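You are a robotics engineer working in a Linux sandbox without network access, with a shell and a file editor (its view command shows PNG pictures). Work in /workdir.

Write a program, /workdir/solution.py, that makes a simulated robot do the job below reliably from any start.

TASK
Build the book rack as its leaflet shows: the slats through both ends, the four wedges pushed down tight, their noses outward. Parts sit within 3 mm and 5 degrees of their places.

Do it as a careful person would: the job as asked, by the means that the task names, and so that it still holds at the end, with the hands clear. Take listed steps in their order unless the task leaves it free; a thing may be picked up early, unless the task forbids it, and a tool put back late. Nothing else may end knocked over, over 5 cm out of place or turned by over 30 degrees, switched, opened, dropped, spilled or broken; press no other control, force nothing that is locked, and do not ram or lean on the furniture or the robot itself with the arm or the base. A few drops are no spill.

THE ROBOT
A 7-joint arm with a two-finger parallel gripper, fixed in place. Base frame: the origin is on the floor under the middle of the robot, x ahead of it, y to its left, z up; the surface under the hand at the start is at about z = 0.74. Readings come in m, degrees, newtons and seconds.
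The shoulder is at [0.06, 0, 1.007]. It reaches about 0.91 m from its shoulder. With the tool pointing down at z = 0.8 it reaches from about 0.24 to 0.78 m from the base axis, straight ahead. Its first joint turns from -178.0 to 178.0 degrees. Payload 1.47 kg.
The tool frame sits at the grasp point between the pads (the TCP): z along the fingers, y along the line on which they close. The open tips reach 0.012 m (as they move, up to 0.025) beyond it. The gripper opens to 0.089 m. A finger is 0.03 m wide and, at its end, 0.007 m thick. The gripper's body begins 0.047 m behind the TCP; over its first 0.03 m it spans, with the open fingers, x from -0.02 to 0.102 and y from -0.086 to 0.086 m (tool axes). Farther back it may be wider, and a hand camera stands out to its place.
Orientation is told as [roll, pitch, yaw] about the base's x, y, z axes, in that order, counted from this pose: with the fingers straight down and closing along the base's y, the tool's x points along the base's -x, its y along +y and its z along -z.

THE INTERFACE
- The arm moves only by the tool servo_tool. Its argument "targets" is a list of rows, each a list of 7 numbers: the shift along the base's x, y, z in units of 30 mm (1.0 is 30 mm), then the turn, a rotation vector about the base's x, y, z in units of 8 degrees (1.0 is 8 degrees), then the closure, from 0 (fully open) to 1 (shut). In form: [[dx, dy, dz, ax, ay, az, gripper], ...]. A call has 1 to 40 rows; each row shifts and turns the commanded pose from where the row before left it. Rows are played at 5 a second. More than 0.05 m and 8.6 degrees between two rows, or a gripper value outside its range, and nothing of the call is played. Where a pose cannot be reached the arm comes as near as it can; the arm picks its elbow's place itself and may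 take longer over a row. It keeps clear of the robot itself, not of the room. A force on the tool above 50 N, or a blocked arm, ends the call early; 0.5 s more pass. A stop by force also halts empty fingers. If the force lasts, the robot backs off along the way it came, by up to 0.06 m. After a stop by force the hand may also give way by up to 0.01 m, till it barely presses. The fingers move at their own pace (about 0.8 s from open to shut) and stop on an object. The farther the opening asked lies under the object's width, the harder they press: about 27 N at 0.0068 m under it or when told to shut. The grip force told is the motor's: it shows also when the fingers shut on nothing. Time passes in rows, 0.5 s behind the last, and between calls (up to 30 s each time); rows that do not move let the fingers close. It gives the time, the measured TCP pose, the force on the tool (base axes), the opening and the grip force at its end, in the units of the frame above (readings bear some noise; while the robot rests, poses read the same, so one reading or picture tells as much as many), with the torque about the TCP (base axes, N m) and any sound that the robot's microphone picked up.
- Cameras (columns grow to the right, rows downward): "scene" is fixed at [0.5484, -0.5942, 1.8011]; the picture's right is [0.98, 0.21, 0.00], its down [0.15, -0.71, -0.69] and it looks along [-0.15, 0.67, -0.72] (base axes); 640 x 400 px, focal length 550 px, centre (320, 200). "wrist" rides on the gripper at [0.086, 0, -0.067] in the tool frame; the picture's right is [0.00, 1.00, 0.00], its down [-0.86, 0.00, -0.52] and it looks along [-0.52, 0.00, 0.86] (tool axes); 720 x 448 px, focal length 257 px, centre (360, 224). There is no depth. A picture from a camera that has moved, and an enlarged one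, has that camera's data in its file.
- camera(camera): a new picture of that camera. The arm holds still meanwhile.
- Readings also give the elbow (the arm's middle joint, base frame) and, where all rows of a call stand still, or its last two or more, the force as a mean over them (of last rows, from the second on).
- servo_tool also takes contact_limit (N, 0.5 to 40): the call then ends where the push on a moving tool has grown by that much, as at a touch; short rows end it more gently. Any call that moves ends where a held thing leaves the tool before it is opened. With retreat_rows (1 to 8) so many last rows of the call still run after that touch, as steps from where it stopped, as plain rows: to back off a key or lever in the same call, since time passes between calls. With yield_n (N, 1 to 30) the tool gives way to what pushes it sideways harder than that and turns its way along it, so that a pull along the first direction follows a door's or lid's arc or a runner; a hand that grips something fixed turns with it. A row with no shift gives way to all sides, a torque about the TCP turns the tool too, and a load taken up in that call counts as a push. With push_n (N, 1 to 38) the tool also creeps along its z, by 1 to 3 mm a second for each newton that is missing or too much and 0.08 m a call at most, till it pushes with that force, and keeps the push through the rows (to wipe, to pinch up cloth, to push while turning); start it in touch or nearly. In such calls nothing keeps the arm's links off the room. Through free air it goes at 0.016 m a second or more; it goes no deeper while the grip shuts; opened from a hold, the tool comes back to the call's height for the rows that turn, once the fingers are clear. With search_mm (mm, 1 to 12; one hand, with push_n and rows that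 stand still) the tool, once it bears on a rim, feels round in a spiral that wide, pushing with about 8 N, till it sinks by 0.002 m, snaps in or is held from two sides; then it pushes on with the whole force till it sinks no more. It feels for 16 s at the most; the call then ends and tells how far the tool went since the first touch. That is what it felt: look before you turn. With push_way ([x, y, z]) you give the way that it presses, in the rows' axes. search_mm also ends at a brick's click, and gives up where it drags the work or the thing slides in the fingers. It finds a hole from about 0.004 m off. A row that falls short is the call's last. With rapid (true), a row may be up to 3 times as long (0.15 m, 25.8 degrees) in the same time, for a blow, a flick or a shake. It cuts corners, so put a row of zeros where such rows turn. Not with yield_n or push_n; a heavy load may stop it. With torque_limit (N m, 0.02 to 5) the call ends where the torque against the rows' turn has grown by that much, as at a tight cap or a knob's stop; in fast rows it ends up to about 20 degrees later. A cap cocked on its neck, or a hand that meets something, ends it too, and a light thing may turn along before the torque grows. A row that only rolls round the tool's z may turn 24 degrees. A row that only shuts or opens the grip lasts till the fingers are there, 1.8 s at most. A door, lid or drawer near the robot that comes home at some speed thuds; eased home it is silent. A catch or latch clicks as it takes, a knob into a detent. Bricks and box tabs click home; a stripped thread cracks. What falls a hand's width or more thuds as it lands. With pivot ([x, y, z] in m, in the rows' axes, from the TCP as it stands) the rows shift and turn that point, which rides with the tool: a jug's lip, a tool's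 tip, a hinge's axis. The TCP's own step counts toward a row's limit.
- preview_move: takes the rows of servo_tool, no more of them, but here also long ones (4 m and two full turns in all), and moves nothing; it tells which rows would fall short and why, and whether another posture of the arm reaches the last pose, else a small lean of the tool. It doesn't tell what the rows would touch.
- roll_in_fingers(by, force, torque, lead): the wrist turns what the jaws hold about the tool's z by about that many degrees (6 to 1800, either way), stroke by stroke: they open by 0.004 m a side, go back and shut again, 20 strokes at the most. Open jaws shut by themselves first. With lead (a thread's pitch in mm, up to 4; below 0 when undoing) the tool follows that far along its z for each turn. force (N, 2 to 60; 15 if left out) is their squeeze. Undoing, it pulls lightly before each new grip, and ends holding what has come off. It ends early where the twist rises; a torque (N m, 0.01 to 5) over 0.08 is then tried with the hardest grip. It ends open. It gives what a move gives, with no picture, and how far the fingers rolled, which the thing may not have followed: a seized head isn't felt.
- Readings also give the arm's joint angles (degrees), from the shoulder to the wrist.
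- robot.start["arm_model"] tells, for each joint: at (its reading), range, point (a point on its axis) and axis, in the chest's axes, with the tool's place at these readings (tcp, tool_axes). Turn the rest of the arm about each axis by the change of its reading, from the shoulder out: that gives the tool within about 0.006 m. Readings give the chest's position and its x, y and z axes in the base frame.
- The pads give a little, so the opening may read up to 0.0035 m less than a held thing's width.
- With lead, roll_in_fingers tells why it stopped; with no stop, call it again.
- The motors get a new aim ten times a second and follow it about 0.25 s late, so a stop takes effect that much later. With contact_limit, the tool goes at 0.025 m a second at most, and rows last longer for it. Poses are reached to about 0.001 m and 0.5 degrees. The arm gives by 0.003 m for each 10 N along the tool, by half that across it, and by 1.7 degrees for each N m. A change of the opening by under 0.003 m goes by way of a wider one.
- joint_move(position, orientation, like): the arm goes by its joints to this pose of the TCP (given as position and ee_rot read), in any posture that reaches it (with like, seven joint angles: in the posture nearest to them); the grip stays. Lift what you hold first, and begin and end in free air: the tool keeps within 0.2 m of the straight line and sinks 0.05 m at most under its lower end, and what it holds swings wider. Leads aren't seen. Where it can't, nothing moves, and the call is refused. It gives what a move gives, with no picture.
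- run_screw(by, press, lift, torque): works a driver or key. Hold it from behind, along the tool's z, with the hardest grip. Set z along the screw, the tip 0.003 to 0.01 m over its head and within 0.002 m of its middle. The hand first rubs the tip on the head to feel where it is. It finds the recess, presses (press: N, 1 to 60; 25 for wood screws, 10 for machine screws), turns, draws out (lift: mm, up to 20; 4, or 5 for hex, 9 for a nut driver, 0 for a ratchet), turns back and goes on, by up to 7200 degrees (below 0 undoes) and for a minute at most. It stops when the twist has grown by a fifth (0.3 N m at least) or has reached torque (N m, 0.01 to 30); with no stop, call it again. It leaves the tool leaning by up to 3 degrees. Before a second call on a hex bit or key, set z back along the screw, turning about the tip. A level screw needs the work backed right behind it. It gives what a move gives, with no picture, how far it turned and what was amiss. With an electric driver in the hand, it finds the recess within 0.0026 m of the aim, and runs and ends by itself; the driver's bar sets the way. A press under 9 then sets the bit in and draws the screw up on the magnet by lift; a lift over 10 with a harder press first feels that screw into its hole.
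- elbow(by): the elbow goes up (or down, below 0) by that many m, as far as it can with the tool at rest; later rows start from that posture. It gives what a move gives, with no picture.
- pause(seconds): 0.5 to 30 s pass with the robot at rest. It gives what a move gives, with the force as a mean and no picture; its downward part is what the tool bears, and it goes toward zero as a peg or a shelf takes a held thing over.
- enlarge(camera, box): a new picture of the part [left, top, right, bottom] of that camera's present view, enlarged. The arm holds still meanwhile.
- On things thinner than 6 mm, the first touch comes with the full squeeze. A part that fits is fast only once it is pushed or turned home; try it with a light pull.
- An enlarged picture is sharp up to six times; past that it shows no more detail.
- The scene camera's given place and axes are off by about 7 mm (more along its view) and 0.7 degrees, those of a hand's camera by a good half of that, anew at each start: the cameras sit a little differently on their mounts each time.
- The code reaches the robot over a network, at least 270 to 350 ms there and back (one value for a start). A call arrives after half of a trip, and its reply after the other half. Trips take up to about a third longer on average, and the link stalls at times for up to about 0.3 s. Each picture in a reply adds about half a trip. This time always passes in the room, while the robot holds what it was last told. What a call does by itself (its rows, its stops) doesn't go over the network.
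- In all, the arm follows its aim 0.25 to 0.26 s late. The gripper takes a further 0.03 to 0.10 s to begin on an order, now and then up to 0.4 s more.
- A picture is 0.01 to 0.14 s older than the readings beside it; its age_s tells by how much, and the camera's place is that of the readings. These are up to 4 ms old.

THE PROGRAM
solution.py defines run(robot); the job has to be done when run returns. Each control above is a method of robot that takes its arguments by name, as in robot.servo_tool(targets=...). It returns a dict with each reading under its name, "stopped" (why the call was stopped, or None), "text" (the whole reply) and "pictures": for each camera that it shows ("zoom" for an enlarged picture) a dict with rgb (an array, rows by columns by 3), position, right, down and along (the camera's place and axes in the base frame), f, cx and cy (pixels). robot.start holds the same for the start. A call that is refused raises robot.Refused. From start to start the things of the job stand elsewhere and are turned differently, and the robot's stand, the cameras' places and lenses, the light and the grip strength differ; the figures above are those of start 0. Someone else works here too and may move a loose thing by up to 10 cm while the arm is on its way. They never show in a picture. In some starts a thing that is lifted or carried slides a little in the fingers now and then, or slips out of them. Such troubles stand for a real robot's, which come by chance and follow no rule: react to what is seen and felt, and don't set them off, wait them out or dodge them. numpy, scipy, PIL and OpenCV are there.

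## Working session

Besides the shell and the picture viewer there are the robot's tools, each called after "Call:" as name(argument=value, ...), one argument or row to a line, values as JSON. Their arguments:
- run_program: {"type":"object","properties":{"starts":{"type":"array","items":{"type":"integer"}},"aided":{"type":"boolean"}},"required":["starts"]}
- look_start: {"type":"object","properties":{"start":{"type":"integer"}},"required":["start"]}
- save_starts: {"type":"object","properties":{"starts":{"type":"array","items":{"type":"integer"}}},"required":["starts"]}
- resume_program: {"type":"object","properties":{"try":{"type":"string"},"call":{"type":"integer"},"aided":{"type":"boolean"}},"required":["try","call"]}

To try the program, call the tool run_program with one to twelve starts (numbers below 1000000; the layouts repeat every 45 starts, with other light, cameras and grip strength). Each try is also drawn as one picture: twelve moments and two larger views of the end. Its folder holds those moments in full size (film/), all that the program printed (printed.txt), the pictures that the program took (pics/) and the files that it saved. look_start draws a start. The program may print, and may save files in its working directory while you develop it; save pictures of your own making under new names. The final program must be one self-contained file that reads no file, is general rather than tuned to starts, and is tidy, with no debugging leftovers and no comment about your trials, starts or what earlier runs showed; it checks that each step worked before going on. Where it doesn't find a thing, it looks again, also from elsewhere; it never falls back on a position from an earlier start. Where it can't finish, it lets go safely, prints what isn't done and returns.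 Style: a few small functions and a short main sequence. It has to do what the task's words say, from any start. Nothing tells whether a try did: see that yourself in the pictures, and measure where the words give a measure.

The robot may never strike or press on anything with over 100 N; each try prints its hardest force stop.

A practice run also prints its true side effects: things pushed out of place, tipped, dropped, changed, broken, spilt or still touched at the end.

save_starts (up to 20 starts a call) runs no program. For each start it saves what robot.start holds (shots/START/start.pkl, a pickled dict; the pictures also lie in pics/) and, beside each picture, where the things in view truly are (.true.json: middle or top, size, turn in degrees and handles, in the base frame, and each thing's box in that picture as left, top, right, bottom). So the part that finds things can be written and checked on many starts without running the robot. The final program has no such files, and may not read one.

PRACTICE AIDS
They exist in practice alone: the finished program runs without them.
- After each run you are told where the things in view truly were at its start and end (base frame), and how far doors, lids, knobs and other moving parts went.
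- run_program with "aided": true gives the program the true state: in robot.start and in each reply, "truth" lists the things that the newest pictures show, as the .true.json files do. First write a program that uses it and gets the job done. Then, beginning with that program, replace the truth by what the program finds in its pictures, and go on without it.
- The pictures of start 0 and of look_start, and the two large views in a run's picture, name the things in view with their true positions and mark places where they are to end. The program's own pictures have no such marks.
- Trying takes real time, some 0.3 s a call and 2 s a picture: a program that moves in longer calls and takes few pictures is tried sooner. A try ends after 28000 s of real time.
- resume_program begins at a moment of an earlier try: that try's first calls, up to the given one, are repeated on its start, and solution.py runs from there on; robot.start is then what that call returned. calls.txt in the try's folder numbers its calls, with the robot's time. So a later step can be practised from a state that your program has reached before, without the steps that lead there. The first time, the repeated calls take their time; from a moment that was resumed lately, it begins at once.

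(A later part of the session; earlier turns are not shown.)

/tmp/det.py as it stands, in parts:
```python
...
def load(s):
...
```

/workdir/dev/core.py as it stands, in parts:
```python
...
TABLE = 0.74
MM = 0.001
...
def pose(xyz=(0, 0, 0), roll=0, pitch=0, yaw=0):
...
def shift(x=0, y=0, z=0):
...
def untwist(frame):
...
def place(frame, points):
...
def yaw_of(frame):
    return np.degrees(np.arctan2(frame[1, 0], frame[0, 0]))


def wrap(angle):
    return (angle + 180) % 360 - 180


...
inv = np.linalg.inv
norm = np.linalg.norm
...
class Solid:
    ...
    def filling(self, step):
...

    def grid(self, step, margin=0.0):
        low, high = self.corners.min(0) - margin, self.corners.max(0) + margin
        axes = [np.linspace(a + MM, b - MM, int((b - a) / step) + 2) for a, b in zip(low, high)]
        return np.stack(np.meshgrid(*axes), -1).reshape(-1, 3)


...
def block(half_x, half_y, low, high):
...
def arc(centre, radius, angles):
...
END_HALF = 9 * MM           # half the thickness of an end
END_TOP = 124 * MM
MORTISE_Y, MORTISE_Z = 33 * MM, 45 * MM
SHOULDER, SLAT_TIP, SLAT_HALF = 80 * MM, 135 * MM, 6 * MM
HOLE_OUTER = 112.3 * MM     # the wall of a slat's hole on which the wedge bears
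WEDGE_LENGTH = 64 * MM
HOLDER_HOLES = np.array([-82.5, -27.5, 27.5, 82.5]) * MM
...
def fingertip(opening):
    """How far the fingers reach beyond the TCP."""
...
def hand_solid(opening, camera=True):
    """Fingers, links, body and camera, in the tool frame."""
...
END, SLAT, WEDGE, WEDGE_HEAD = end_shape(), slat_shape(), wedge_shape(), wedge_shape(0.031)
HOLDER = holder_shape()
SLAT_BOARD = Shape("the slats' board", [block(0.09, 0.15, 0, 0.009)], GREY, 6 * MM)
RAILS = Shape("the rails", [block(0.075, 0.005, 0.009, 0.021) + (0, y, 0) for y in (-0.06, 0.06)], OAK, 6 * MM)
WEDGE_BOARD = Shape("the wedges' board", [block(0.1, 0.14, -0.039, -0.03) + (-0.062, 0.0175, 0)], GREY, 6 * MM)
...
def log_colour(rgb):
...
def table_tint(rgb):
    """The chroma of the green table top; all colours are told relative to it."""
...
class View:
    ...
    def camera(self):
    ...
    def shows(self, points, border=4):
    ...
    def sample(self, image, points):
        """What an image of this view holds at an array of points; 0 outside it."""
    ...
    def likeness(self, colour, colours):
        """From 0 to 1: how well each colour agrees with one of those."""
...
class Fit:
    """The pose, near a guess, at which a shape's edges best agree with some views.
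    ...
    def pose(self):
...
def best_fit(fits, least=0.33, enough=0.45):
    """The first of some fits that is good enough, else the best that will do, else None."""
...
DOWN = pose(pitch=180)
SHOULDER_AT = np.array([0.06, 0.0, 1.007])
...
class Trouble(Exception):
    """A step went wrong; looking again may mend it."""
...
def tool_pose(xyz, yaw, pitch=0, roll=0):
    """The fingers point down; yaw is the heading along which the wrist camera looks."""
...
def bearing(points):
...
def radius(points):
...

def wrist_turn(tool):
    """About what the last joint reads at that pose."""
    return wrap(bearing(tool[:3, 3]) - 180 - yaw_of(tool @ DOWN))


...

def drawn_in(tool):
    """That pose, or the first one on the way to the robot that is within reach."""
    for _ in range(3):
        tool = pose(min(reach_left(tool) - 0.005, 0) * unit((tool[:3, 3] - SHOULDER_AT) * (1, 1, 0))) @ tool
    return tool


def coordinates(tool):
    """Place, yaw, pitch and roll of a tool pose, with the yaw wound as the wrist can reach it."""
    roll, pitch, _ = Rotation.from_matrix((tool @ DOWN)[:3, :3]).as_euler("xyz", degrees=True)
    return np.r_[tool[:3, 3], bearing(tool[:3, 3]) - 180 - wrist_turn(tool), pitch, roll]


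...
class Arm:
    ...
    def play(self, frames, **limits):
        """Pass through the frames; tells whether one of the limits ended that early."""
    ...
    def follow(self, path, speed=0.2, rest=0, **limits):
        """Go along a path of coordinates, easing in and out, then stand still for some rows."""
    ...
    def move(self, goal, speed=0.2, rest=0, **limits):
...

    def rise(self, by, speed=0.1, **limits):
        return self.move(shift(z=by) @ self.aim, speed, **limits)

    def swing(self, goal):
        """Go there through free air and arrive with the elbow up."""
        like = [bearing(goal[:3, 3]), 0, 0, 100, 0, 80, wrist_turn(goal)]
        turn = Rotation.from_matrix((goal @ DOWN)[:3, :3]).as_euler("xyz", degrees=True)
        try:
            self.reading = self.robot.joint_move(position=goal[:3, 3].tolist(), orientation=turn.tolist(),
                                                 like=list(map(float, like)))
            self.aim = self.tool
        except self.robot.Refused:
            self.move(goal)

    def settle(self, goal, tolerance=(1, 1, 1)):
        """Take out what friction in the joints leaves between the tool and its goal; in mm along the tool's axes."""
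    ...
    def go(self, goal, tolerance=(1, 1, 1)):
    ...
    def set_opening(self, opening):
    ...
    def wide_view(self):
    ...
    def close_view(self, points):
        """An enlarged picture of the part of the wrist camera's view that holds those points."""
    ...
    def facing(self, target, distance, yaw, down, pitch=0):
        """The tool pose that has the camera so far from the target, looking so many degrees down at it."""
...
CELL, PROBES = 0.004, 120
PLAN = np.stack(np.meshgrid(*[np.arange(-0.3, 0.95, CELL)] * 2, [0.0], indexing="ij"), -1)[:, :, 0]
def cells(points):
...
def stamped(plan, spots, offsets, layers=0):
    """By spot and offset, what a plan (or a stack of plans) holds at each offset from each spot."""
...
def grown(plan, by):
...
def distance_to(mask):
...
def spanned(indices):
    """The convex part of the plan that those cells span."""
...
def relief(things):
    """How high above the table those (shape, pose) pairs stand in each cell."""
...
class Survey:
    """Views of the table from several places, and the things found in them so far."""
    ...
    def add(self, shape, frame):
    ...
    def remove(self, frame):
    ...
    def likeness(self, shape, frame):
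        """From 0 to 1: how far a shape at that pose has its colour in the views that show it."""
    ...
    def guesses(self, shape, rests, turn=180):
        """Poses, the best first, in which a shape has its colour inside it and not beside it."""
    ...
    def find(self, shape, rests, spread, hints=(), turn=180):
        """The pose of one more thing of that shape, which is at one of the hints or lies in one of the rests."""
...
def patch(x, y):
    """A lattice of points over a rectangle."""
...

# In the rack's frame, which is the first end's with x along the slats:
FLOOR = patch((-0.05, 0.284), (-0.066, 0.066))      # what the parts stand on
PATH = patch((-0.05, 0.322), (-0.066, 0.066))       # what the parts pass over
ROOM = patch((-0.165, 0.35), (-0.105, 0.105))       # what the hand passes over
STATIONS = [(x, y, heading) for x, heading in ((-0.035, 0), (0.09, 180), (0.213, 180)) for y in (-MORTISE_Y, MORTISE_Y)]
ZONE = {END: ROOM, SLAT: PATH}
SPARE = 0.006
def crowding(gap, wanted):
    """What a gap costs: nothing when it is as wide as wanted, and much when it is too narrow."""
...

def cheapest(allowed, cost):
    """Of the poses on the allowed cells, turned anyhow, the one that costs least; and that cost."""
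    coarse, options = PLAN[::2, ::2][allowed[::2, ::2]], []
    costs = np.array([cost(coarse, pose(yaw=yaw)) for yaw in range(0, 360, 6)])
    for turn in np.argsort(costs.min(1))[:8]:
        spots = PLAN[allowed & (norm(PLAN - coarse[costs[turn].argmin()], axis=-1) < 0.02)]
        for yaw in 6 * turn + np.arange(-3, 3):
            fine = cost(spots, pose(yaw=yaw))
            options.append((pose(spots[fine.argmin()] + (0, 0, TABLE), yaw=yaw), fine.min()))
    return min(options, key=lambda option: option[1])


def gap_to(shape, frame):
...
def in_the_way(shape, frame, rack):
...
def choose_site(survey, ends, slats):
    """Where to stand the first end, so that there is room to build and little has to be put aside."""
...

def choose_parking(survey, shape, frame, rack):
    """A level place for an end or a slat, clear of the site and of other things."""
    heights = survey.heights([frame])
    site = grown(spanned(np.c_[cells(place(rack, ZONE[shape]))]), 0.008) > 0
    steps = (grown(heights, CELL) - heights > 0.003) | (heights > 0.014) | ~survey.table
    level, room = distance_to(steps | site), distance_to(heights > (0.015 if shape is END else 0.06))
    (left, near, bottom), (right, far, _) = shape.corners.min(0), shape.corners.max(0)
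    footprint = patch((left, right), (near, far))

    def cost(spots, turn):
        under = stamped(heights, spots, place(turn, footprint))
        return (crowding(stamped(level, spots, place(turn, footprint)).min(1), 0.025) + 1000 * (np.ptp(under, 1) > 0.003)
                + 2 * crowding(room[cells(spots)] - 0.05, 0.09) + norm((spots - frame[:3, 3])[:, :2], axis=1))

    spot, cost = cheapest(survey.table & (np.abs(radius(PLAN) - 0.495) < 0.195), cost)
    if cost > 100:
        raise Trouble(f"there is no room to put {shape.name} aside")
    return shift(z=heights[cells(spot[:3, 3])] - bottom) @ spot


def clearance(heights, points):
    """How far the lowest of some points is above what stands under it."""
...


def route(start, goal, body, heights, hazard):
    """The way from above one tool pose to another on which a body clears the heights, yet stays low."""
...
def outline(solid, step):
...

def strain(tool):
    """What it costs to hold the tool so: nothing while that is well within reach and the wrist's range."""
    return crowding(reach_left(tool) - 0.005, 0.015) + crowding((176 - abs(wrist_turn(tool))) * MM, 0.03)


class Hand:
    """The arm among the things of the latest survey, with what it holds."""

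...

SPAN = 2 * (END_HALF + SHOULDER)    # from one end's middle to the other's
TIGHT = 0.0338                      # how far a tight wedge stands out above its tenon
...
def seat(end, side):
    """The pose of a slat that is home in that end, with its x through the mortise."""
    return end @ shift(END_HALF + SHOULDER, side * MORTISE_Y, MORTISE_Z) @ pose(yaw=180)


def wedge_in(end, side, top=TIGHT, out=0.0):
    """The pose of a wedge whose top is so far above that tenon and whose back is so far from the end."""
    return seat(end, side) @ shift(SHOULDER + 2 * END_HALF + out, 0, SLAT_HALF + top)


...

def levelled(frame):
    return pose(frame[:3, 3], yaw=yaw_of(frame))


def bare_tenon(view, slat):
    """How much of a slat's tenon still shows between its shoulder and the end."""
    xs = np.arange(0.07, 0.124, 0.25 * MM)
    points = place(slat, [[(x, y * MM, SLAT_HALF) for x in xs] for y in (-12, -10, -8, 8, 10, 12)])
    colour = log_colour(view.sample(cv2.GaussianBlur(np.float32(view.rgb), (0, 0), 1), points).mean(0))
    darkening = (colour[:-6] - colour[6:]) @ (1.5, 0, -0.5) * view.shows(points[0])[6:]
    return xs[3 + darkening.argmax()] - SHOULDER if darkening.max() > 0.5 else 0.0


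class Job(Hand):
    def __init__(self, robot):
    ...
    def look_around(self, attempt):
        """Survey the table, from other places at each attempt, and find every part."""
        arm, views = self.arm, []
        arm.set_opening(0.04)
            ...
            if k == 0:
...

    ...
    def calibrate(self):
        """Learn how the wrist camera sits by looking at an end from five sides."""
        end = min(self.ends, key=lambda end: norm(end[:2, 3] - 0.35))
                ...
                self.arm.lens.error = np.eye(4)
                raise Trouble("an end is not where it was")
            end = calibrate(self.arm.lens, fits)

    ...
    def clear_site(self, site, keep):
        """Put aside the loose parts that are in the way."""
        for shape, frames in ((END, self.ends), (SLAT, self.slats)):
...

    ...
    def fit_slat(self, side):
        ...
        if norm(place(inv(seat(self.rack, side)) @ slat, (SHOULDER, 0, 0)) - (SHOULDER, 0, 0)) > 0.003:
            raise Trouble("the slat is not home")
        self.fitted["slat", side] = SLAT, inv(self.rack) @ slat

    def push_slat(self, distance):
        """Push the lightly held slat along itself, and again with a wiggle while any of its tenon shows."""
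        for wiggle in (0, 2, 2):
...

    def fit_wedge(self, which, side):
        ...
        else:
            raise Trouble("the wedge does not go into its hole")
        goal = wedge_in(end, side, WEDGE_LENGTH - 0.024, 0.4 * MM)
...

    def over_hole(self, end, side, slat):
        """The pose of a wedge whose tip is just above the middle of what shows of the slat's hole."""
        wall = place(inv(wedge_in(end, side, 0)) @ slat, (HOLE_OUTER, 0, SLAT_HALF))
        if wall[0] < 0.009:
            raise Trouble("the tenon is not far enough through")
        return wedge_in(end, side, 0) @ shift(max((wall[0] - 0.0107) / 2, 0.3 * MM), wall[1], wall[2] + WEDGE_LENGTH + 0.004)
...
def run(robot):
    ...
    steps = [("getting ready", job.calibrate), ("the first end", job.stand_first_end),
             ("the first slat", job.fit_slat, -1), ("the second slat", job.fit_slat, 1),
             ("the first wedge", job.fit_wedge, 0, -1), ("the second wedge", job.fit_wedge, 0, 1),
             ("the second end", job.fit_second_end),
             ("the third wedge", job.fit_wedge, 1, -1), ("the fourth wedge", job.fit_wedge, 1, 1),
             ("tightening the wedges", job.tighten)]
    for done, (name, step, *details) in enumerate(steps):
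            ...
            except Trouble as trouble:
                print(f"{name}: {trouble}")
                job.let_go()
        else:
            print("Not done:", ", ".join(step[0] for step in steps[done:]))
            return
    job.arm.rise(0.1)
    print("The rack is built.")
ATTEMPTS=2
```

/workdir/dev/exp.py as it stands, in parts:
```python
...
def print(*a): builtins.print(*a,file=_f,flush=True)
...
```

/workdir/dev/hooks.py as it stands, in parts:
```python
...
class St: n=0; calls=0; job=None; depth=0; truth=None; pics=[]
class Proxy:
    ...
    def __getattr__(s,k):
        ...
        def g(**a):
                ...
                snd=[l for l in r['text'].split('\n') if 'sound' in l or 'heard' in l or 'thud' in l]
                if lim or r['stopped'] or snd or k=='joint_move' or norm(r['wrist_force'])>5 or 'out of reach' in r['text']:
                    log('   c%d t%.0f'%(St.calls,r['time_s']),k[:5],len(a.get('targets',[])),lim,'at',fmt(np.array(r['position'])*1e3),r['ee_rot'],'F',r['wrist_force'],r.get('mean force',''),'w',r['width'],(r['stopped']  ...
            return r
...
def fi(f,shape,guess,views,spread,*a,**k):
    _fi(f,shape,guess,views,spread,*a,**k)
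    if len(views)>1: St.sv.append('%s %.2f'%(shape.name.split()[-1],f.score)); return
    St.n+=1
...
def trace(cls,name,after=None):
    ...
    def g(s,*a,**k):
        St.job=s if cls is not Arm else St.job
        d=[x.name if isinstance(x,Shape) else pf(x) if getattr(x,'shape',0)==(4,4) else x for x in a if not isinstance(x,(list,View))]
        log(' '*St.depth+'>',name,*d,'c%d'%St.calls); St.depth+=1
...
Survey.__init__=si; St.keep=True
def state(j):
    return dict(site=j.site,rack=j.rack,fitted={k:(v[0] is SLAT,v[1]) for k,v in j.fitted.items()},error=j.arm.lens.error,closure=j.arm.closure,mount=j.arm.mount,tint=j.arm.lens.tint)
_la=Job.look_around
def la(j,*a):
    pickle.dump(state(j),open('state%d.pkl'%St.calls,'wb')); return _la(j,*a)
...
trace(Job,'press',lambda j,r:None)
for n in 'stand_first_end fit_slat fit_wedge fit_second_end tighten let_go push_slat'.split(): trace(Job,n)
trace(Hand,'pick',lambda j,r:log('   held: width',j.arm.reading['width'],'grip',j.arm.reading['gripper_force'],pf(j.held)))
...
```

```bash
cd /workdir/dev
python3 - <<'E'
s=open('p1_shapes.py').read()
s=s.replace("np.arctan2(frame[1, 0], frame[0, 0])","np.arctan2(frame[..., 1, 0], frame[..., 0, 0])")
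s=s.replace('''def wrap(angle):''','''def levelled(frame):
    return pose(frame[:3, 3], yaw=yaw_of(frame))


def both_ways(frame):
    return [frame, frame @ pose(yaw=180)]


def facing_like(frame, other):
    """Of a pose and its half turn, the one that points most like the other."""
    return max(both_ways(frame), key=lambda turned: turned[:3, 0] @ other[:3, 0])


def wrap(angle):''')
s=s.replace('''    def grid(self''','''    def outline(self, step):
        return np.r_[self.corners[::1 + len(self.corners) // 100], self.filling(step)]

    def grid(self''')
open('p1_shapes.py','w').write(s)

s=open('p3_arm.py').read()
a=s.index('def wrist_turn'); b=s.index('def drawn_in')
s=s[:a]+'''def wrist_of(tool):
    return tool[..., :3, 3] - 0.2468 * tool[..., :3, 2]


def wrist_turn(tool):
    """About what the last joint reads at that pose."""
    return wrap(bearing(wrist_of(tool)) - 180 - yaw_of(tool @ DOWN))


def reach_left(tool):
    """How much farther out the arm could hold that pose."""
    arm, axis = wrist_of(tool) - SHOULDER_AT, tool[..., :3, 2]
    return 0.6488 - np.hypot((arm * axis).sum(-1), norm(np.cross(arm, axis), axis=-1) - 0.076)


'''+s[b:]
s=s.replace("bearing(tool[:3, 3]) - 180 - wrist_turn(tool)","bearing(wrist_of(tool)) - 180 - wrist_turn(tool)")
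s=s.replace("like = [bearing(goal[:3, 3]),","like = [bearing(wrist_of(goal)),")
open('p3_arm.py','w').write(s)

s=open('p5_plan.py').read()
a=s.index('def choose_parking'); b=s.index('def clearance')
s=s[:a]+'''def choose_parking(survey, shape, frame, rest, tool, site):
    """A level place off the site where a part, lying in that rest, can be picked up again with the tool so."""
    heights = survey.heights([frame])
    taken = (grown(heights, CELL) - heights > 0.003) | (heights > 0.014) | ~survey.table
    level = distance_to(taken | (grown(spanned(np.c_[cells(place(site, ZONE[shape]))]), 0.008) > 0))
    corners, hand = place(rest, shape.corners), place(rest @ tool, hand_solid(0.06).outline(0.03))
    footprint, around = patch(*np.transpose([corners.min(0), corners.max(0)])[:2]), grown(heights, 0.02)

    def cost(spots, turn):
        tools = np.tile(shift(z=TABLE) @ turn @ rest @ tool, (len(spots), 1, 1))
        tools[:, :3, 3] += spots
        room = (hand[:, 2] + heights[cells(spots)][:, None] - stamped(around, spots, place(turn, hand))).min(1)
        return (crowding(stamped(level, spots, place(turn, footprint)).min(1), 0.025) + 1000 * (room < -0.002)
                + 2 * strain(tools) + norm((spots - frame[:3, 3])[:, :2], axis=1))

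    spot, cost = cheapest(survey.table & (np.abs(radius(PLAN) - 0.55) < 0.17), cost)
    if cost > 100:
        raise Trouble(f"there is no room to put {shape.name} down")
    return shift(z=heights[cells(spot[:3, 3])]) @ spot @ rest


'''+s[b:]
s=s.replace('''def cheapest(''','''def strain(tool):
    """What it costs to hold the tool so: nothing while that is well within the arm's reach and the wrist's range."""
    slack = 176 - np.abs(wrist_turn(tool)) - 100 * (1 + tool[..., 2, 2])
    return crowding(reach_left(tool) - 0.005, 0.015) + crowding(slack * MM, 0.03) + crowding(radius(wrist_of(tool)) - 0.25, 0.05)


def cheapest(''')
s=s.replace("ZONE = {END: ROOM, SLAT: PATH}","ZONE = {END: ROOM, SLAT: PATH, WEDGE: FLOOR}")
open('p5_plan.py','w').write(s)
E
cat > p6_hand.py <<'E'


# ---------------------------------------------------------------- picking, carrying, putting down

class Grip:
    """A way to hold a part, with the variants from which the handiest is taken.

    base, in the part's frame, lies between the fingertips, with its x away from the camera.
    The fingers come down from the hover height at the given opening, and go to the closed one.
    """

    def __init__(self, base, width, opening, hover, closed=0.0, turns=(0,), offsets=(0,), pitches=(0,), rolls=(0,)):
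        self.base, self.width, self.opening, self.hover, self.closed = base, width, opening, hover, closed
        self.variants = list(itertools.product(turns, offsets, pitches, rolls))

    def tool(self, offset=0.0, pitch=0, roll=0):
        lift = 0.0155 * abs(np.sin(np.radians(pitch)))
        return self.base @ tool_pose((offset, 0, lift), 0, pitch, roll) @ shift(z=-fingertip(self.width))


END_GRIP = Grip(pose((0, 0, 0.058), yaw=90), 0.018, 0.05, 0.075, turns=(0, 180), pitches=(0, -8, 8), rolls=(0, -4, 4))
SLAT_GRIP, STARTED_SLAT_GRIP = (
    Grip(shift(z=-0.0045), 0.042, 0.06, 0.1, 0.0403, turns, (0, -0.015, 0.015, -0.03, 0.03), (0, -5, 5, -10, 10), (0, -4, 4))
    for turns in ((0, 180), (0,)))
WEDGE_GRIP = Grip(pose((0.0215, 0, -0.0268), yaw=180), 0.012, 0.04, 0.06, rolls=(0, -3, 3, -6, 6, -9, 9))


def fallen_grip(wedge, pitch, yaw=0):
    """A grip on the head of a wedge that lies, with the hand leaning so far towards the head."""
    width = 0.0247 if abs(wedge[2, 1]) > 0.7 else 0.012
    ground = place(wedge, WEDGE.corners[WEDGE.corners[:, 2] > -0.02])[:, 2].min()
    base = pose((*place(wedge, (0.012, 0, -0.009))[:2], ground + MM), yaw=yaw_of(wedge @ pose(pitch=-90)))
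    return Grip(inv(wedge) @ base @ pose((-0.011, 0, 0), yaw=yaw), width, width + 0.016, 0.06, pitches=[pitch])


class Hand:
    """The arm among the things of the latest survey, with the part that it holds."""

    def __init__(self, robot):
        self.arm, self.survey = Arm(robot), None
        self.load = self.grip = None
        self.held = None        # the load's pose in the tool frame
        self.origin = None      # where the load may be put back; None once it is engaged in the rack

    @property
    def carried(self):
        return self.arm.tool @ self.held

    def others(self, frame):
        """The things that may hide the one at that pose."""
        things = [thing for thing in self.survey.things if thing[1] is not frame]
        return things + [(self.load, self.carried)] if self.load else things

    def sight(self, shape, frame, spread, view=None, about=None):
        """Correct a thing's pose, in place, from a close view."""
        view = view or self.arm.close_view(place(frame, shape.cloud))
        fit = Fit(shape, frame.copy(), [view], spread, about, self.others(frame))
        if fit.score < 0.38:
            raise Trouble(f"{shape.name} is not where it was")
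        frame[:] = fit.pose

    def sight_load(self, view=None):
        """See how the load sits in the fingers."""
        view = view or self.arm.close_view(place(self.carried, self.load.corners))
        fit = best_fit(Fit(self.load, view.tool @ self.held, [view], [slide, 0.4, slide, 0.4, slide, 0.4],
                           view.tool @ shift(z=0.015)) for slide in (1.5, 4, 10))
        if fit is None:
            raise Trouble(f"{self.load.name} is not in the fingers as it was")
        self.held = inv(view.tool) @ fit.pose

    def travel(self, goal, rest=2):
        """Go round or over everything to that tool pose, or to as near above it as is clear."""
        body, heights = hand_solid(self.arm.reading["width"]).outline(0.025), self.survey.heights()
        if self.load:
            body = np.r_[body, place(self.held, self.load.outline(0.012))]
            heights, hazard = grown(heights, 0.014) + 0.016, np.clip(0.07 - distance_to(~self.survey.table), 0, None)
        else:
            heights, hazard = grown(heights, 0.02).clip(END_TOP + 0.01) + 0.02, 0 * heights
        path = route(self.arm.aim, goal, body, heights, hazard)
        if path[0, 2] > self.arm.aim[2, 3] + MM:
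            self.arm.rise(path[0, 2] - self.arm.aim[2, 3])
        self.arm.follow(path, 0.16 if self.load else 0.22, rest)

    def inspect(self, target, distance, turn, down, pitch=0):
        """Bring the camera to look at a point; turn tells how far it is from facing the robot."""
        self.travel(drawn_in(self.arm.facing(target, distance, bearing(target) + 180 + turn, down, pitch)))

    def carry(self, frame):
        self.travel(frame @ inv(self.held))
        self.sight_load()

    def tightness(self, opening, without):
        """A function that tells what it costs to bring the hand, so far open, to a tool pose."""
        hand, heights = hand_solid(opening).outline(0.012), self.survey.heights(without)
        margins = [(grown(heights, by), weight) for by, weight in ((0.002, 200), (0.01, 3), (0.02, 1))]
        return lambda tool: strain(tool) + sum(weight * (clearance(plan, place(tool, hand)) < -0.002)
                                               for plan, weight in margins)

    def choose_grip(self, frame, grip, goals):
        """The variant of a grip that best suits a part and one of its goals, after its cost."""
        cost, options = self.tightness(grip.opening, [frame]), []
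        for turn, offset, pitch, roll in grip.variants:
            at_goal = min((strain(goal @ grip.tool(offset, pitch)) for goal in goals), default=0)
            options.append((cost(frame @ pose(yaw=turn) @ grip.tool(offset, pitch, roll)) + at_goal
                            + abs(offset) / 0.015 + abs(pitch) / 6 + abs(roll) / 2, turn, offset, pitch, roll))
        return min(options)

    def pick(self, shape, frame, grip, goals=()):
        arm = self.arm
        cost, turn, offset, pitch, roll = self.choose_grip(frame, grip, goals)
        if cost > 100:
            raise Trouble(f"the hand cannot get at {shape.name}")
        frame[:] = frame @ pose(yaw=turn)
        arm.set_opening(grip.opening)
        hover = shift(z=grip.hover) @ frame @ grip.tool(offset, pitch, roll)
        self.travel(hover, rest=0)
        arm.move(hover, rest=2)
        self.sight(WEDGE_HEAD if grip is WEDGE_GRIP else shape, frame, [2, 2, 1.5, 1.5, 1.5, 2.5])
        tool = frame @ grip.tool(offset, pitch, roll)
        arm.move(shift(z=grip.hover - 0.03) @ tool, 0.1)
        if arm.move(tool, 0.05, contact_limit=6) and arm.tool[2, 3] > tool[2, 3] + 0.003:
            raise Trouble(f"the fingers met something on their way to {shape.name}")
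        arm.settle(tool)
        arm.set_opening(max(grip.closed, grip.width - MM) if roll and shape is WEDGE else grip.closed)
        if abs(arm.reading["width"] - grip.width) > 0.004 or arm.reading["gripper_force"] < 2:
            raise Trouble(f"the fingers missed {shape.name}")
        self.survey.remove(frame)
        self.load, self.grip, self.held, self.origin = shape, grip, inv(grip.tool(offset, pitch)), frame
        if roll and shape is WEDGE:
            arm.rise(0.034, 0.04)
            arm.set_opening(grip.closed)

    def turn_for(self, goal):
        """Count the load, which is alike both ways, as held the way that suits the wrist at the goal."""
        def cost(held):
            tool = goal @ inv(held)
            return strain(tool) + 0.002 * abs(coordinates(tool)[3] - coordinates(self.arm.aim)[3])

        self.held = min(both_ways(self.held), key=cost)

    def lower(self, frame):
        """Bring the load down until it bears, about at that pose."""
        self.arm.go(shift(z=0.005) @ frame @ inv(self.held))
        self.arm.rise(-0.009, 0.02, contact_limit=3)

    def release(self, rise):
        """Let go of the load and draw the fingers up; returns where it was left."""
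        frame, self.load = self.survey.add(self.load, self.carried), None
        self.arm.set_opening(self.grip.width + 0.012)
        self.arm.rise(rise)
        return frame

    def put(self, goal):
        if self.load is not WEDGE:
            self.turn_for(goal)
        self.carry(goal)
        self.lower(goal)
        return self.release(self.grip.hover)

    def feed(self, over, tolerance):
        """Bring the wedge's tip just over a hole and lower it; tells whether it went in."""
        self.arm.settle(over @ inv(self.held), tolerance)
        self.arm.rise(-0.014, 0.02, contact_limit=3)
        went_in = (over - self.carried)[2, 3] > 0.009
        if not went_in:
            self.arm.move(over @ inv(self.held), 0.04, rest=1)
        return went_in

    def stow(self, goal):
        """Stand the wedge in a hole of the holder."""
        over = goal @ shift(z=0.033)
        self.carry(over)
        self.arm.move(over @ inv(self.held), 0.06)
        for dither in np.r_[[(0, 0)], arc((0, 0), MM, (90, 270, 0, 180)), arc((0, 0), 2 * MM, range(0, 360, 45))]:
            if self.feed(over @ shift(*dither), (0.6, 0.4, 0.6)):
                self.arm.rise(-0.008, 0.02, contact_limit=3)
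                return self.release(0.04)
        raise Trouble("the wedge does not go into the holder")

    def let_go(self, trouble):
        """Put the load back, or else down where it is, and draw the open hand up."""
        if self.load and self.origin is not None and not isinstance(trouble, Slip):
            try:
                (self.stow if self.grip is WEDGE_GRIP else self.put)(self.origin)
            except Trouble as further:
                with contextlib.suppress(Trouble):
                    if not isinstance(further, Slip):
                        self.arm.rise(TABLE - place(self.carried, self.load.corners)[:, 2].min(), contact_limit=3)
        self.load = None
        for step, size in ((self.arm.set_opening, min(self.arm.reading["width"] + 0.014, 0.06)), (self.arm.rise, 0.08)):
            with contextlib.suppress(Trouble):
                step(size)
E
cat > p7_job.py <<'E'


# ---------------------------------------------------------------- the job

ATTEMPTS = 5
SPAN = 2 * (END_HALF + SHOULDER)    # from one end's middle to the other's
TIGHT = 0.0338                      # how far a tight wedge stands out above its tenon
TENON = SLAT.corners[SLAT.corners[:, 0] > 0.06]
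VIEWPOINTS = [(-0.3, 0.44, 22), (-0.15, 0.58, 35), (0.15, 0.58, 35), (0.3, 0.44, 22), (0, 0.44, 22)]
FLAT_SLAT = [shift(z=height) for height in (0.007, 0.017, 0.027)]
PROPPED_SLAT = [shift(z=0.043), pose((0, 0, 0.03), pitch=-9), pose((0, 0, 0.03), pitch=9)]
FALLEN_WEDGE = [pose((0.027, -side * 0.0085, 0.0059), pitch=90) @ pose(yaw=side * 90) for side in (-1, 1)] + [
    pose((0.027, 0, 0), pitch=-90, yaw=180), pose((0.025, 0, 0.0263), pitch=75)]


def seat(end, side):
    """The pose of a slat that is home in that end, with its x through the mortise."""
    return end @ shift(END_HALF + SHOULDER, side * MORTISE_Y, MORTISE_Z) @ pose(yaw=180)


def wedge_in(end, side, top=TIGHT, out=0.0):
    """The pose of a wedge whose top is so far above that tenon and whose back is so far from the end."""
    return seat(end, side) @ shift(SHOULDER + 2 * END_HALF + out, 0, SLAT_HALF + top)


def over_hole(end, side, slat):
    """The pose of a wedge whose tip is just above the middle of what shows of the slat's hole."""
    wall = place(inv(wedge_in(end, side, 0)) @ slat, (HOLE_OUTER, 0, SLAT_HALF))
    if wall[0] < 0.009:
        raise Trouble("the tenon is not far enough through")
    return wedge_in(end, side, 0) @ shift(max((wall[0] - 0.0107) / 2, 0.3 * MM), wall[1], wall[2] + WEDGE_LENGTH + 0.004)


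def bare_tenon(view, slat):
    """How much of a slat's tenon still shows between its shoulder and the end."""
    xs = np.arange(0.07, 0.124, 0.25 * MM)
    points = place(slat, [[(x, y * MM, SLAT_HALF) for x in xs] for y in (-12, -10, -8, 8, 10, 12)])
    colour = log_colour(view.sample(cv2.GaussianBlur(np.float32(view.rgb), (0, 0), 1), points).mean(0))
    darkening = (colour[:-6] - colour[6:]) @ (1.5, 0, -0.5) * view.shows(points[0])[6:]
    return xs[3 + darkening.argmax()] - SHOULDER if darkening.max() > 0.5 else 0.0


class Job(Hand):
    """What is known of the parts, and the leaflet's steps. A step may be taken again after a trouble."""

    def __init__(self, robot):
        super().__init__(robot)
        self.site = self.holder = None
        self.ends = []          # the first end comes first once there is a site
        self.slats, self.wedges = [], []    # those that wait
        self.holes = {y: shift(-0.0073, y, 0.035) for y in HOLDER_HOLES}    # how a wedge stands in each
        self.fitted = {}        # by (shape, end, side): the pose in the first end's frame
        self.parts = {}         # the same in the base frame

    @property
    def rack(self):
        return self.ends[0]

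    def note(self, key, frame):
        self.fitted[key], self.parts[key] = inv(self.rack) @ frame, frame

    def count(self, shape):
        return sum(key[0] is shape for key in self.fitted)

    # ---- finding the parts

    def look_around(self, attempt):
        """Survey the table, from other places at each attempt, and find every part."""
        arm, views = self.arm, []
        arm.set_opening(0.04)
        arm.rise(max(1.09 - arm.aim[2, 3], 0), 0.2)
        stray = arc((0, 0), 0.03 * (attempt > 0), [100 * attempt])[0]
        for u, v, pitch in VIEWPOINTS:
            goal = tool_pose(place(pose(yaw=-45), (u + stray[0], v + stray[1], 1.09)), -135, pitch)
            if not views:
                arm.swing(goal)
            arm.move(goal, 0.23, rest=2)
            views.append(arm.wide_view())
        arm.lens.tint = table_tint(views[-1].rgb)
        self.survey = Survey(views)
        self.find_ends()
        self.find_wedges()
        self.find_slats(FLAT_SLAT + PROPPED_SLAT * (attempt > 0))

    def find_ends(self):
        ends = [self.survey.find(END, [shift(z=0.004)], [4, 4, 4, 3, 3, 4], self.ends) for _ in range(2)]
        if self.ends:
            ends = min((ends, ends[::-1]), key=lambda pair: np.sqrt(norm(np.subtract(pair, self.ends)[:, :3, 3], axis=1)).sum())
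            ends[0][:] = facing_like(ends[0], self.rack)
            ends[1][:] = facing_like(ends[1], self.rack @ pose(yaw=180))
        self.ends = ends
        self.parts = {key: self.survey.add(key[0], self.rack @ local) for key, local in self.fitted.items()}

    def find_wedges(self):
        survey = self.survey
        holder = survey.find(HOLDER, [shift(z=0.0397)], [3, 6, 1, 0.3, 0.3, 3])
        holder[:] = min(both_ways(holder), key=lambda frame: survey.bare[cells(place(frame, WEDGE_BOARD.cloud))].mean())
        survey.add(WEDGE_BOARD, holder.copy())
        self.holder, wedges = holder, [levelled(holder) @ local for local in self.holes.values()]
        self.wedges = [survey.add(WEDGE, wedge) for wedge in wedges if survey.likeness(WEDGE_HEAD, wedge) > 0.4]

    def find_slats(self, rests):
        self.slats = [self.survey.find(SLAT, rests, [6, 4, 4, 1, 3, 3]) for _ in range(2 - self.count(SLAT))]
        with contextlib.suppress(Trouble):
            self.survey.add(RAILS, self.survey.find(SLAT_BOARD, [shift()], [5, 5, 1, 0.3, 0.3, 3]))

    def find_fallen_wedge(self):
        rests = [shift(z=TABLE + ground) @ rest for ground in (0, 0.009) for rest in FALLEN_WEDGE]
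        for guess in self.survey.guesses(WEDGE, rests, 360):
            centre, views = place(guess, WEDGE.middle), []
            for turn in (-50, 50):
                self.inspect(centre, 0.23, turn, 75, 15)
                views.append(self.arm.close_view(centre + block(0.045, 0.045, -0.01, 0.01)))
            bed = pose((*centre[:2], TABLE + relief(self.survey.things)[cells(centre)]), yaw=yaw_of(guess @ pose(pitch=-90)))
            fit = best_fit((Fit(WEDGE, way @ rest, views, [3, 3, 3, 7, 7, 7], way, self.survey.things)
                            for way in both_ways(bed) for rest in FALLEN_WEDGE), least=0.4, enough=1)
            if fit:
                return self.survey.add(WEDGE, fit.pose)
        raise Trouble("a wedge is not to be seen")

    def calibrate(self):
        """Learn how the wrist camera sits by looking at an end from five sides."""
        end, views = min(self.ends, key=lambda end: norm(end[:2, 3] - 0.35)), []
        for turn, down, pitch, distance in ((-110, 55, -10, 0.33), (-110, 80, 20, 0.23), (0, 60, 0, 0.3),
                                            (110, 85, 25, 0.23), (110, 50, -15, 0.33)):
            self.inspect(place(end, (0, 0, 0.06)), distance, turn, down, pitch)
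            views.append(self.arm.close_view(place(end, END.corners * 1.15)))
        blockers = self.others(end)
        for shifts, turns in ((5, 2), (1, 0.5), (0.5, 0.3)):
            fits = [Fit(END, end, [view], [shifts] * 3 + [turns] * 3, blockers=blockers) for view in views]
            fits = [fit for fit in fits if fit.score > 0.4]
            if len(fits) < 4:
                self.arm.lens.error = np.eye(4)
                raise Trouble("an end is not where it was")
            end = calibrate(self.arm.lens, fits)

    # ---- the first end

    def clear_site(self, site, *keep):
        """Put aside the loose parts that are in the way."""
        for shape, frames, grip in ((END, self.ends, END_GRIP), (SLAT, self.slats, SLAT_GRIP)):
            for k, frame in enumerate(frames):
                if in_the_way(shape, frame, site) and not any(frame is kept for kept in keep):
                    goal = choose_parking(self.survey, shape, frame, shift(z=-shape.corners[:, 2].min()), grip.tool(), site)
                    self.pick(shape, frame, grip, both_ways(goal))
                    frames[k] = self.put(goal)

    def stand_first_end(self):
        if self.site is not None and (np.abs(untwist(inv(self.site) @ self.rack)) < [0.006] * 3 + [2, 2, 3]).all():
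            return
        self.site = choose_site(self.survey, self.ends, self.slats)
        self.ends.sort(key=lambda end: gap_to(END, end)[cells(place(self.site, ROOM))].min())
        self.clear_site(self.site, self.rack)
        self.pick(END, self.rack, END_GRIP, both_ways(self.site))
        self.ends[0] = self.put(self.site)
        self.arm.rise(0.02, rest=2)
        self.sight(END, self.rack, [2, 2, 1, 1, 1, 2])

    # ---- the slats

    def started_slat(self, side):
        """The slat, if any, whose tip is in that mortise already."""
        home = seat(self.rack, side)
        for slat in self.slats:
            slat[:] = facing_like(slat, home)
            tip = place(inv(home) @ slat, (SLAT_TIP, 0, 0))
            if SHOULDER < tip[0] < SLAT_TIP + 0.01 and norm(tip[1:]) < 0.015:
                return slat
        return None

    def fit_slat(self, side):
        slat = self.started_slat(side)
        if slat is None:
            if not self.fitted:
                self.stand_first_end()
            self.clear_site(self.rack, self.rack)
            out = self.bring_slat(side)
        else:
            out = -(inv(seat(self.rack, side)) @ slat)[0, 3]
            self.pick(SLAT, slat, STARTED_SLAT_GRIP)
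        self.origin = None
        self.arm.go(seat(self.rack, side) @ shift(-out) @ inv(self.held), (2, 0.5, 0.5))
        self.push_slat(out + 0.002)
        slat = self.release(0.1)
        self.travel(tool_pose(place(self.rack, (0.03, 0, 0.2)), yaw_of(self.rack) + 180, 10))
        self.sight(END, self.rack, [3, 3, 0.2, 0.1, 0.5, 2])
        self.sight(SLAT, slat, [2, 1, 2, 0.5, 2, 1])
        if norm(place(inv(seat(self.rack, side)) @ slat, (SHOULDER, 0, 0)) - (SHOULDER, 0, 0)) > 0.003:
            raise Trouble("the slat is not home")
        self.note((SLAT, 0, side), slat)

    def bring_slat(self, side):
        """Fetch a slat and hold it before a mortise; returns how far it has to go."""
        goals = [seat(self.rack, side) @ shift(-0.08)]
        self.pick(SLAT, min(self.slats, key=lambda slat: self.choose_grip(slat, SLAT_GRIP, goals)), SLAT_GRIP, goals)
        self.carry(seat(self.rack, side) @ shift(-0.085, -0.03 * side, 0.06) @ pose(pitch=-8))
        self.sight(END, self.rack, [3, 3, 0.2, 0.1, 0.1, 2])
        before = seat(self.rack, side) @ shift(-0.075)
        self.arm.move(shift(z=0.035) @ before @ inv(self.held), 0.1)
        self.arm.move(before @ inv(self.held), 0.1, rest=2)
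        self.sight_load()
        return 0.06

    def push_slat(self, distance):
        """Push the lightly held slat along itself, and again with a wiggle while any of its tenon shows."""
        for wiggle in (0, 2, 2):
            start, count = self.arm.aim @ self.held, max(8, int(distance / 0.006))
            self.arm.play([start @ shift(SHOULDER + distance * min(k / count, 1))
                           @ pose(yaw=wiggle * (k < count) * np.sin(k * np.pi / 2)) @ shift(-SHOULDER) @ inv(self.held)
                           for k in range(1, count + 2)])
            self.sight_load()
            distance = bare_tenon(self.arm.close_view(place(self.carried, TENON)), self.carried) + 0.002
            if distance < 0.0025:
                return

    # ---- the wedges

    def fit_wedge(self, which, side):
        wedge = self.seen_wedge(which, side)
        if wedge is None:
            if len(self.wedges) + self.count(WEDGE) < 4:
                self.retrieve_wedge()
            wedge = self.insert_wedge(which, side)
        self.note((WEDGE, which, side), wedge)
        self.press(wedge, wedge_in(self.ends[which], side))

    def seen_wedge(self, which, side):
        """Look at a tenon from above; returns the pose of its wedge, or None where it has none."""
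        end, key = self.ends[which], (WEDGE, which, side)
        if self.fitted.pop(key, None) is not None:
            self.survey.remove(self.parts.pop(key))
        self.arm.set_opening(0.04)
        self.travel(wedge_in(end, side, 0.095) @ WEDGE_GRIP.tool())
        self.sight(END, end, [2, 2, 0.2, 0.1, 0.3, 1])
        view = self.arm.close_view(place(wedge_in(end, side, TIGHT + 0.01), WEDGE.corners))
        fit = best_fit((Fit(WEDGE_HEAD, wedge_in(end, side, top), [view], [1, 1, 3, 1, 2, 1])
                        for top in (TIGHT, TIGHT + 0.01, TIGHT + 0.02)), least=0.42, enough=0.5)
        return self.survey.add(WEDGE, fit.pose) if fit else None

    def retrieve_wedge(self):
        """Pick a fallen wedge up with the hand leaning, and stand it in the holder."""
        wedge = self.find_fallen_wedge()
        grip = fallen_grip(wedge, 45)
        if self.choose_grip(wedge, grip, [])[0] > 100:
            rest = shift(z=MM) @ inv(grip.base)
            goal = choose_parking(self.survey, WEDGE, wedge, rest, grip.tool(pitch=45), self.rack)
            upright = min((fallen_grip(wedge, 0, yaw) for yaw in (0, 180)), key=lambda way: self.choose_grip(wedge, way, [goal]))
            self.pick(WEDGE, wedge, upright, [goal])
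            wedge = self.put(goal)
        self.inspect(self.holder[:3, 3], 0.25, 0, 70, 10)
        self.sight(HOLDER, self.holder, [1, 2, 0.5, 0.2, 0.2, 1])
        cost, stands = self.tightness(0.04, []), []
        for y, yaw in itertools.product(HOLDER_HOLES, (0, 90, 180, 270)):
            stand = levelled(self.holder) @ pose((0, y, 0.035), yaw=yaw) @ shift(-0.0058)
            if all(norm((stand - other)[:3, 3]) > 0.03 for other in self.wedges):
                stands.append((cost(stand @ shift(z=0.011) @ grip.tool(pitch=45)), y, yaw, stand))
        _, y, yaw, stand = min(stands)
        self.pick(WEDGE, wedge, grip)
        stand = self.stow(stand)
        self.holes[y] = pose((0, y, 0.043 if yaw % 180 else 0.035), yaw=yaw) @ shift(-0.0068)
        stand[:] = levelled(self.holder) @ self.holes[y]
        self.wedges.append(stand)

    def insert_wedge(self, which, side):
        arm, end, slat = self.arm, self.ends[which], self.parts[SLAT, 0, -side if which else side]
        goals = [wedge_in(end, side)]
        wedge = min(self.wedges, key=lambda wedge: self.choose_grip(wedge, WEDGE_GRIP, goals)[0] + radius(wedge[:3, 3]))
        self.pick(WEDGE, wedge, WEDGE_GRIP, goals)
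        self.carry(wedge_in(end, side, WEDGE_LENGTH + 0.04, 0.03))
        self.sight(END, end, [2, 2, 0.2, 0.1, 0.3, 1])
        slat[:] = seat(end, side)
        self.sight(SLAT, slat, [1.5, 0.5, 0.3, 0.3, 1, 0.5], arm.close_view(place(slat, TENON)), slat @ shift(0.1))
        arm.move(over_hole(end, side, slat) @ inv(self.held), 0.06, rest=2)
        for dither in (0, 0, 0.6, -0.6, 1.2, -1.2):
            view = arm.close_view(place(wedge_in(end, side, WEDGE_LENGTH - 0.005), WEDGE.corners))
            self.sight_load(view)
            self.sight(SLAT, slat, [1, 0.5, 0.3, 0.3, 1, 0.5], view, slat @ shift(0.1))
            if self.feed(over_hole(end, side, slat) @ shift(y=dither * MM), (0.8, 0.25, 1.2)):
                self.origin = None
                way = (inv(end) @ (wedge_in(end, side, WEDGE_LENGTH - 0.024, 0.4 * MM) - self.carried))[:3, 3]
                arm.move(pose(end[:3, :3] @ (way * (1, 0, 1))) @ arm.aim, 0.02, contact_limit=4)
                self.wedges = [other for other in self.wedges if other is not wedge]
                return self.release(0.04)
        raise Trouble("the wedge does not go into its hole")

    def press(self, wedge, home):
        """Push a wedge down with the shut fingertips until it is home and bears."""
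        arm, tool = self.arm, home @ tool_pose((0.0215, 0, 0.0241), 180)
        arm.set_opening(0)
        arm.move(shift(z=max((wedge - home)[2, 3], 0) + 0.003) @ tool, 0.06)
        for force in (1, 1, 1.3, 1.6, 2, 2.5, 3, 5, 8):
            arm.play([arm.aim] * 14, push_n=force)
            proud = (arm.tool - tool)[2, 3]
            if proud < -0.004 or (proud < 0.001 and arm.reading["mean force"][2] > 0.5):
                break
        arm.rise(0.05)
        if abs(proud) > 0.003:
            raise Trouble("the wedge does not sit as it should")

    def tighten(self):
        for which, side in itertools.product((0, 1), (-1, 1)):
            self.fit_wedge(which, side)

    # ---- the second end

    def fit_second_end(self):
        arm, home = self.arm, self.rack @ shift(SPAN) @ pose(yaw=180)
        started = (np.abs(untwist(inv(home @ shift(-0.025)) @ self.ends[1])) < [0.03, 0.008, 0.008, 5, 5, 8]).all()
        stations = [home @ pose((-0.11, 0, 0.016), pitch=lean) for lean in (0, -6, 6)]
        self.pick(END, self.ends[1], END_GRIP, [] if started else [way for pair in map(both_ways, stations) for way in pair])
        self.turn_for(home)
        if not started:
            home = self.bring_second_end(home, min(stations, key=lambda station: strain(station @ inv(self.held))))
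        self.ends[1], self.load = self.survey.add(END, self.carried), None
        arm.set_opening(0.022)
        self.sight(END, self.ends[1], [1.5, 2, 0.3, 0.3, 0.3, 1], arm.wide_view())
        off = (inv(home) @ self.ends[1])[:3, 3]
        if abs(off[1]) > 0.003 and not started:
            raise Trouble("the second end is not in line with the slats")
        arm.rise(MM)
        arm.move(pose((0.006 - off[0]) * home[:3, 0]) @ arm.aim, 0.03)
        self.ends[1][:] = home @ shift(0.003)
        arm.set_opening(0.04)
        arm.rise(0.08)
        self.inspect(place(self.rack, (SPAN / 2, 0, 0.06)), 0.3, wrap(2 * (yaw_of(self.rack) + 90 - bearing(home[:3, 3]))) / 2, 75, 15)
        view = arm.wide_view()
        for end in self.ends:
            self.sight(END, end, [3, 2, 0.3, 0.3, 1, 2], view)
        if norm(place(inv(self.rack), self.ends[1][:3, 3]) - (SPAN, 0, 0)) > 0.004:
            raise Trouble("the second end is not home")

    def bring_second_end(self, home, station):
        """Stand the held end before the tenons; returns its home, corrected by where they point."""
        self.carry(station)
        view, slats = self.arm.wide_view(), [self.parts[SLAT, 0, side] for side in (-1, 1)]
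        for slat in slats:
            slat[:] = facing_like(slat, home)
            self.sight(SLAT, slat, [2, 2, 1, 0.3, 1, 1], view)
        home = home @ shift(*np.mean([place(inv(home) @ slat, (-SHOULDER - END_HALF, 0, 0))[:2] for slat in slats], axis=0))
        self.origin = None
        self.arm.move(station @ inv(self.held), 0.1)
        self.arm.move(home @ shift(-0.061, 0, 0.014) @ inv(self.held), 0.06)
        self.lower(home @ shift(-0.061))
        return home


def run(robot):
    job = Job(robot)
    steps = [("finding the parts", job.calibrate), ("the first end", job.stand_first_end),
             ("the first slat", job.fit_slat, -1), ("the second slat", job.fit_slat, 1),
             ("the first wedge", job.fit_wedge, 0, -1), ("the second wedge", job.fit_wedge, 0, 1),
             ("the second end", job.fit_second_end),
             ("the third wedge", job.fit_wedge, 1, -1), ("the fourth wedge", job.fit_wedge, 1, 1),
             ("tightening the wedges", job.tighten)]
    for done, (name, step, *details) in enumerate(steps):
        for attempt in range(ATTEMPTS):
            try:
                job.look_around(attempt)
                step(*details)
                break
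            except Trouble as trouble:
                print(f"{name}: {trouble}")
                job.let_go(trouble)
        else:
            print("Not done:", ", ".join(step[0] for step in steps[done:]))
            return
    job.arm.rise(0.1)
    print("The rack is built.")
E
python3 - <<'E'
s=open('/workdir/dev/hooks.py').read()
a=s.index('def state(j)'); b=s.index('_la=Job')
s=s[:a]+'''def state(j):
    N=lambda k:(k[0] is SLAT,*k[1:])
    return dict(site=j.site,ends=j.ends,holes=j.holes,fitted={N(k):v for k,v in j.fitted.items()},error=j.arm.lens.error,closure=j.arm.closure,mount=j.arm.mount,tint=j.arm.lens.tint)
'''+s[b:]
s=s.replace("let_go push_slat'","let_go push_slat retrieve_wedge insert_wedge find_fallen_wedge stow feed'")
s=s.replace("if not isinstance(x,(list,View))]","if not isinstance(x,(list,View,Grip))]")
s=s.replace("    if len(views)>1:","    if len(views)>2:")
s=s.replace("if lim or r['stopped'] or snd or k=='joint_move' or","if (lim and lim.get('contact_limit')!=6) or r['stopped'] or snd or (k=='joint_move' and St.calls<5) or")
s=s.replace("(r['stopped'] or '')[:90]","(r['stopped'] or '').replace('the force on the tool changed by as much as was asked','TOUCH')[:90].split('; the comm')[0]")
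s+='''
def resume(robot,run,call,step,start):
    """continue from the look_around that began after that call"""
    st=pickle.load(open(f'/workdir/runs/{run}/state{call}.pkl','rb'))
    s0=pickle.load(open(f'/workdir/shots/{start}/start.pkl','rb'))
    robot.start['pictures']=s0['pictures']; j=Job(Proxy(robot))
    j.site,j.ends,j.holes=st['site'],st['ends'],st['holes']; j.fitted={(SLAT if k[0] else WEDGE,*k[1:]):v for k,v in st['fitted'].items()}
    j.arm.lens.error,j.arm.closure,j.arm.mount,j.arm.lens.tint=st['error'],st['closure'],st['mount'],st['tint']
    return j
'''
open('/workdir/dev/hooks.py','w').write(s)
s=open('/workdir/dev/p3_arm.py').read()
print('def rise(self, by, speed=0.1, **limits)' in s)
E
python3 build.py; python3 -m pyflakes core.py 2>/dev/null
cat > /tmp/t1.py <<'E'
exec(open('/tmp/det.py').read().split("if __name__")[0])
import core
L=pickle.load(open('/workdir/dev/lens.pkl','rb'))
np.set_printoptions(precision=2)
_c=core.cheapest
def ch(*a):
    r=_c(*a); print('cost %.1f'%r[1],end=' '); return r
core.cheapest=ch
class R: start=pickle.load(open('/workdir/shots/0/start.pkl','rb'))
for s in (10,6,0,2):
    lens,sv,cal,T=load(s); lens.error=L[s]; t0=time.time()
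    j=Job(R); j.survey=Survey(sv); j.find_ends(); j.find_wedges(); j.find_slats(FLAT_SLAT)
    site=choose_site(j.survey,j.ends,j.slats); j.ends.sort(key=lambda end: gap_to(END, end)[cells(place(site, ROOM))].min())
    f=lambda o:'%.1f/%d,%d,%d'%(o[0],o[2]*1e3,o[3],o[4])
    o=[f(j.choose_grip(j.ends[0],END_GRIP,both_ways(site)))]
    j.ends[0][:]=site
    o+=[f(j.choose_grip(j.ends[1],END_GRIP,[w for l in (0,-6,6) for w in both_ways(site@pose((.288,0,.016),pitch=l))])),'|']
    o+=[f(j.choose_grip(x,SLAT_GRIP,[seat(site,1)@shift(-.08)])) for x in j.slats]+['|']
    o+=[f(j.choose_grip(x,WEDGE_GRIP,[wedge_in(site,1)])) for x in j.wedges]
    print(s,*o,'%.1f'%(time.time()-t0)); t0=time.time()
    try:
        print(choose_parking(j.survey,END,j.ends[1],shift(),END_GRIP.tool(),site)[:3,3],choose_parking(j.survey,SLAT,j.slats[0],shift(z=.006),SLAT_GRIP.tool(),site)[:3,3])
    except Trouble as e: print(e)
    for r in FALLEN_WEDGE[::2]:
        w=pose((.5,.2,.74),yaw=20)@r; g=fallen_grip(w,45)
        try: p=choose_parking(j.survey,WEDGE,w,shift(z=MM)@inv(g.base),g.tool(pitch=45),site); print(p[:3,3],place(p,WEDGE.corners)[:,2].min(),'%.1f'%(time.time()-t0))
        except Trouble as e: print(e)
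for r in FALLEN_WEDGE: print(place(r,WEDGE.middle)*1e3,place(r,WEDGE.corners).min(0)*1e3,r[:3,2])
print(WEDGE_GRIP.tool()[:3,3],END_GRIP.tool()[:3,3],SLAT_GRIP.tool()[:3,3]*1e3)
E
python3 /tmp/t1.py
```

```text
True
cost 1.9 10 0.0/0,0,0 0.0/0,0,0 | 0.0/0,0,0 0.0/0,0,0 | 1.0/0,0,0 1.0/0,0,0 1.0/0,0,0 5.5/0,0,-9 8.7
cost 0.2 cost 0.3 [0.68 0.08 0.74] [0.47 0.57 0.75]
cost 0.2 [0.62 0.34 0.75] 0.7488673363509778 1.9
cost 0.1 [0.58 0.08 0.74] 0.74 2.5
cost 1.4 6 0.0/0,0,0 0.0/0,0,0 | 0.8/0,-5,0 2.7/-15,-10,0 | 1.0/0,0,0 1.0/0,0,0 1.0/0,0,0 1.0/0,0,0 8.8
cost 0.0 cost 0.0 [0.19 0.51 0.74] [0.28 0.67 0.75]
cost 0.1 [0.47 0.26 0.76] 0.7505306142217337 1.8
cost 0.1 [0.47 0.27 0.75] 0.7505306142217337 2.2
cost 0.0 0 0.0/0,0,0 0.0/0,0,0 | 0.0/0,0,0 0.0/0,0,0 | 1.0/0,0,0 1.0/0,0,0 1.0/0,0,0 1.0/0,0,0 7.5
cost 0.1 cost 0.4 [0.61 0.34 0.74] [0.61 0.37 0.75]
cost 0.1 [0.49 0.32 0.75] 0.74 2.0
cost 0.1 [0.5  0.32 0.74] 0.74 2.7
cost 0.5 2 0.0/0,0,0 0.0/0,0,0 | 3.0/0,0,-4 0.0/0,0,0 | 1.0/0,0,0 1.0/0,0,0 1.0/0,0,0 1.0/0,0,0 7.2
cost 0.0 cost 0.0 [0.33 0.51 0.74] [0.16 0.48 0.75]
cost 0.0 [0.51 0.2  0.75] 0.7480409196213825 2.0
cost 0.0 [0.51 0.19 0.75] 0.7480581164147136 2.6
[-0.06 -0.01  5.9 ] [-36.8  -16.07  -0.  ] [1. 0. 0.]
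[-0.06  0.01  5.9 ] [-36.8  -8.5  -0. ] [1. 0. 0.]
[-0.06  0.    8.51] [-36.8  -5.9  -0. ] [ 1. -0.  0.]
[ 1.06 -0.   11.08] [-36.32  -5.9   -0.08] [0.97 0.   0.26]
[ 0.02 -0.   -0.  ] [-0.   -0.    0.08] [-0.    0.   19.17]
```

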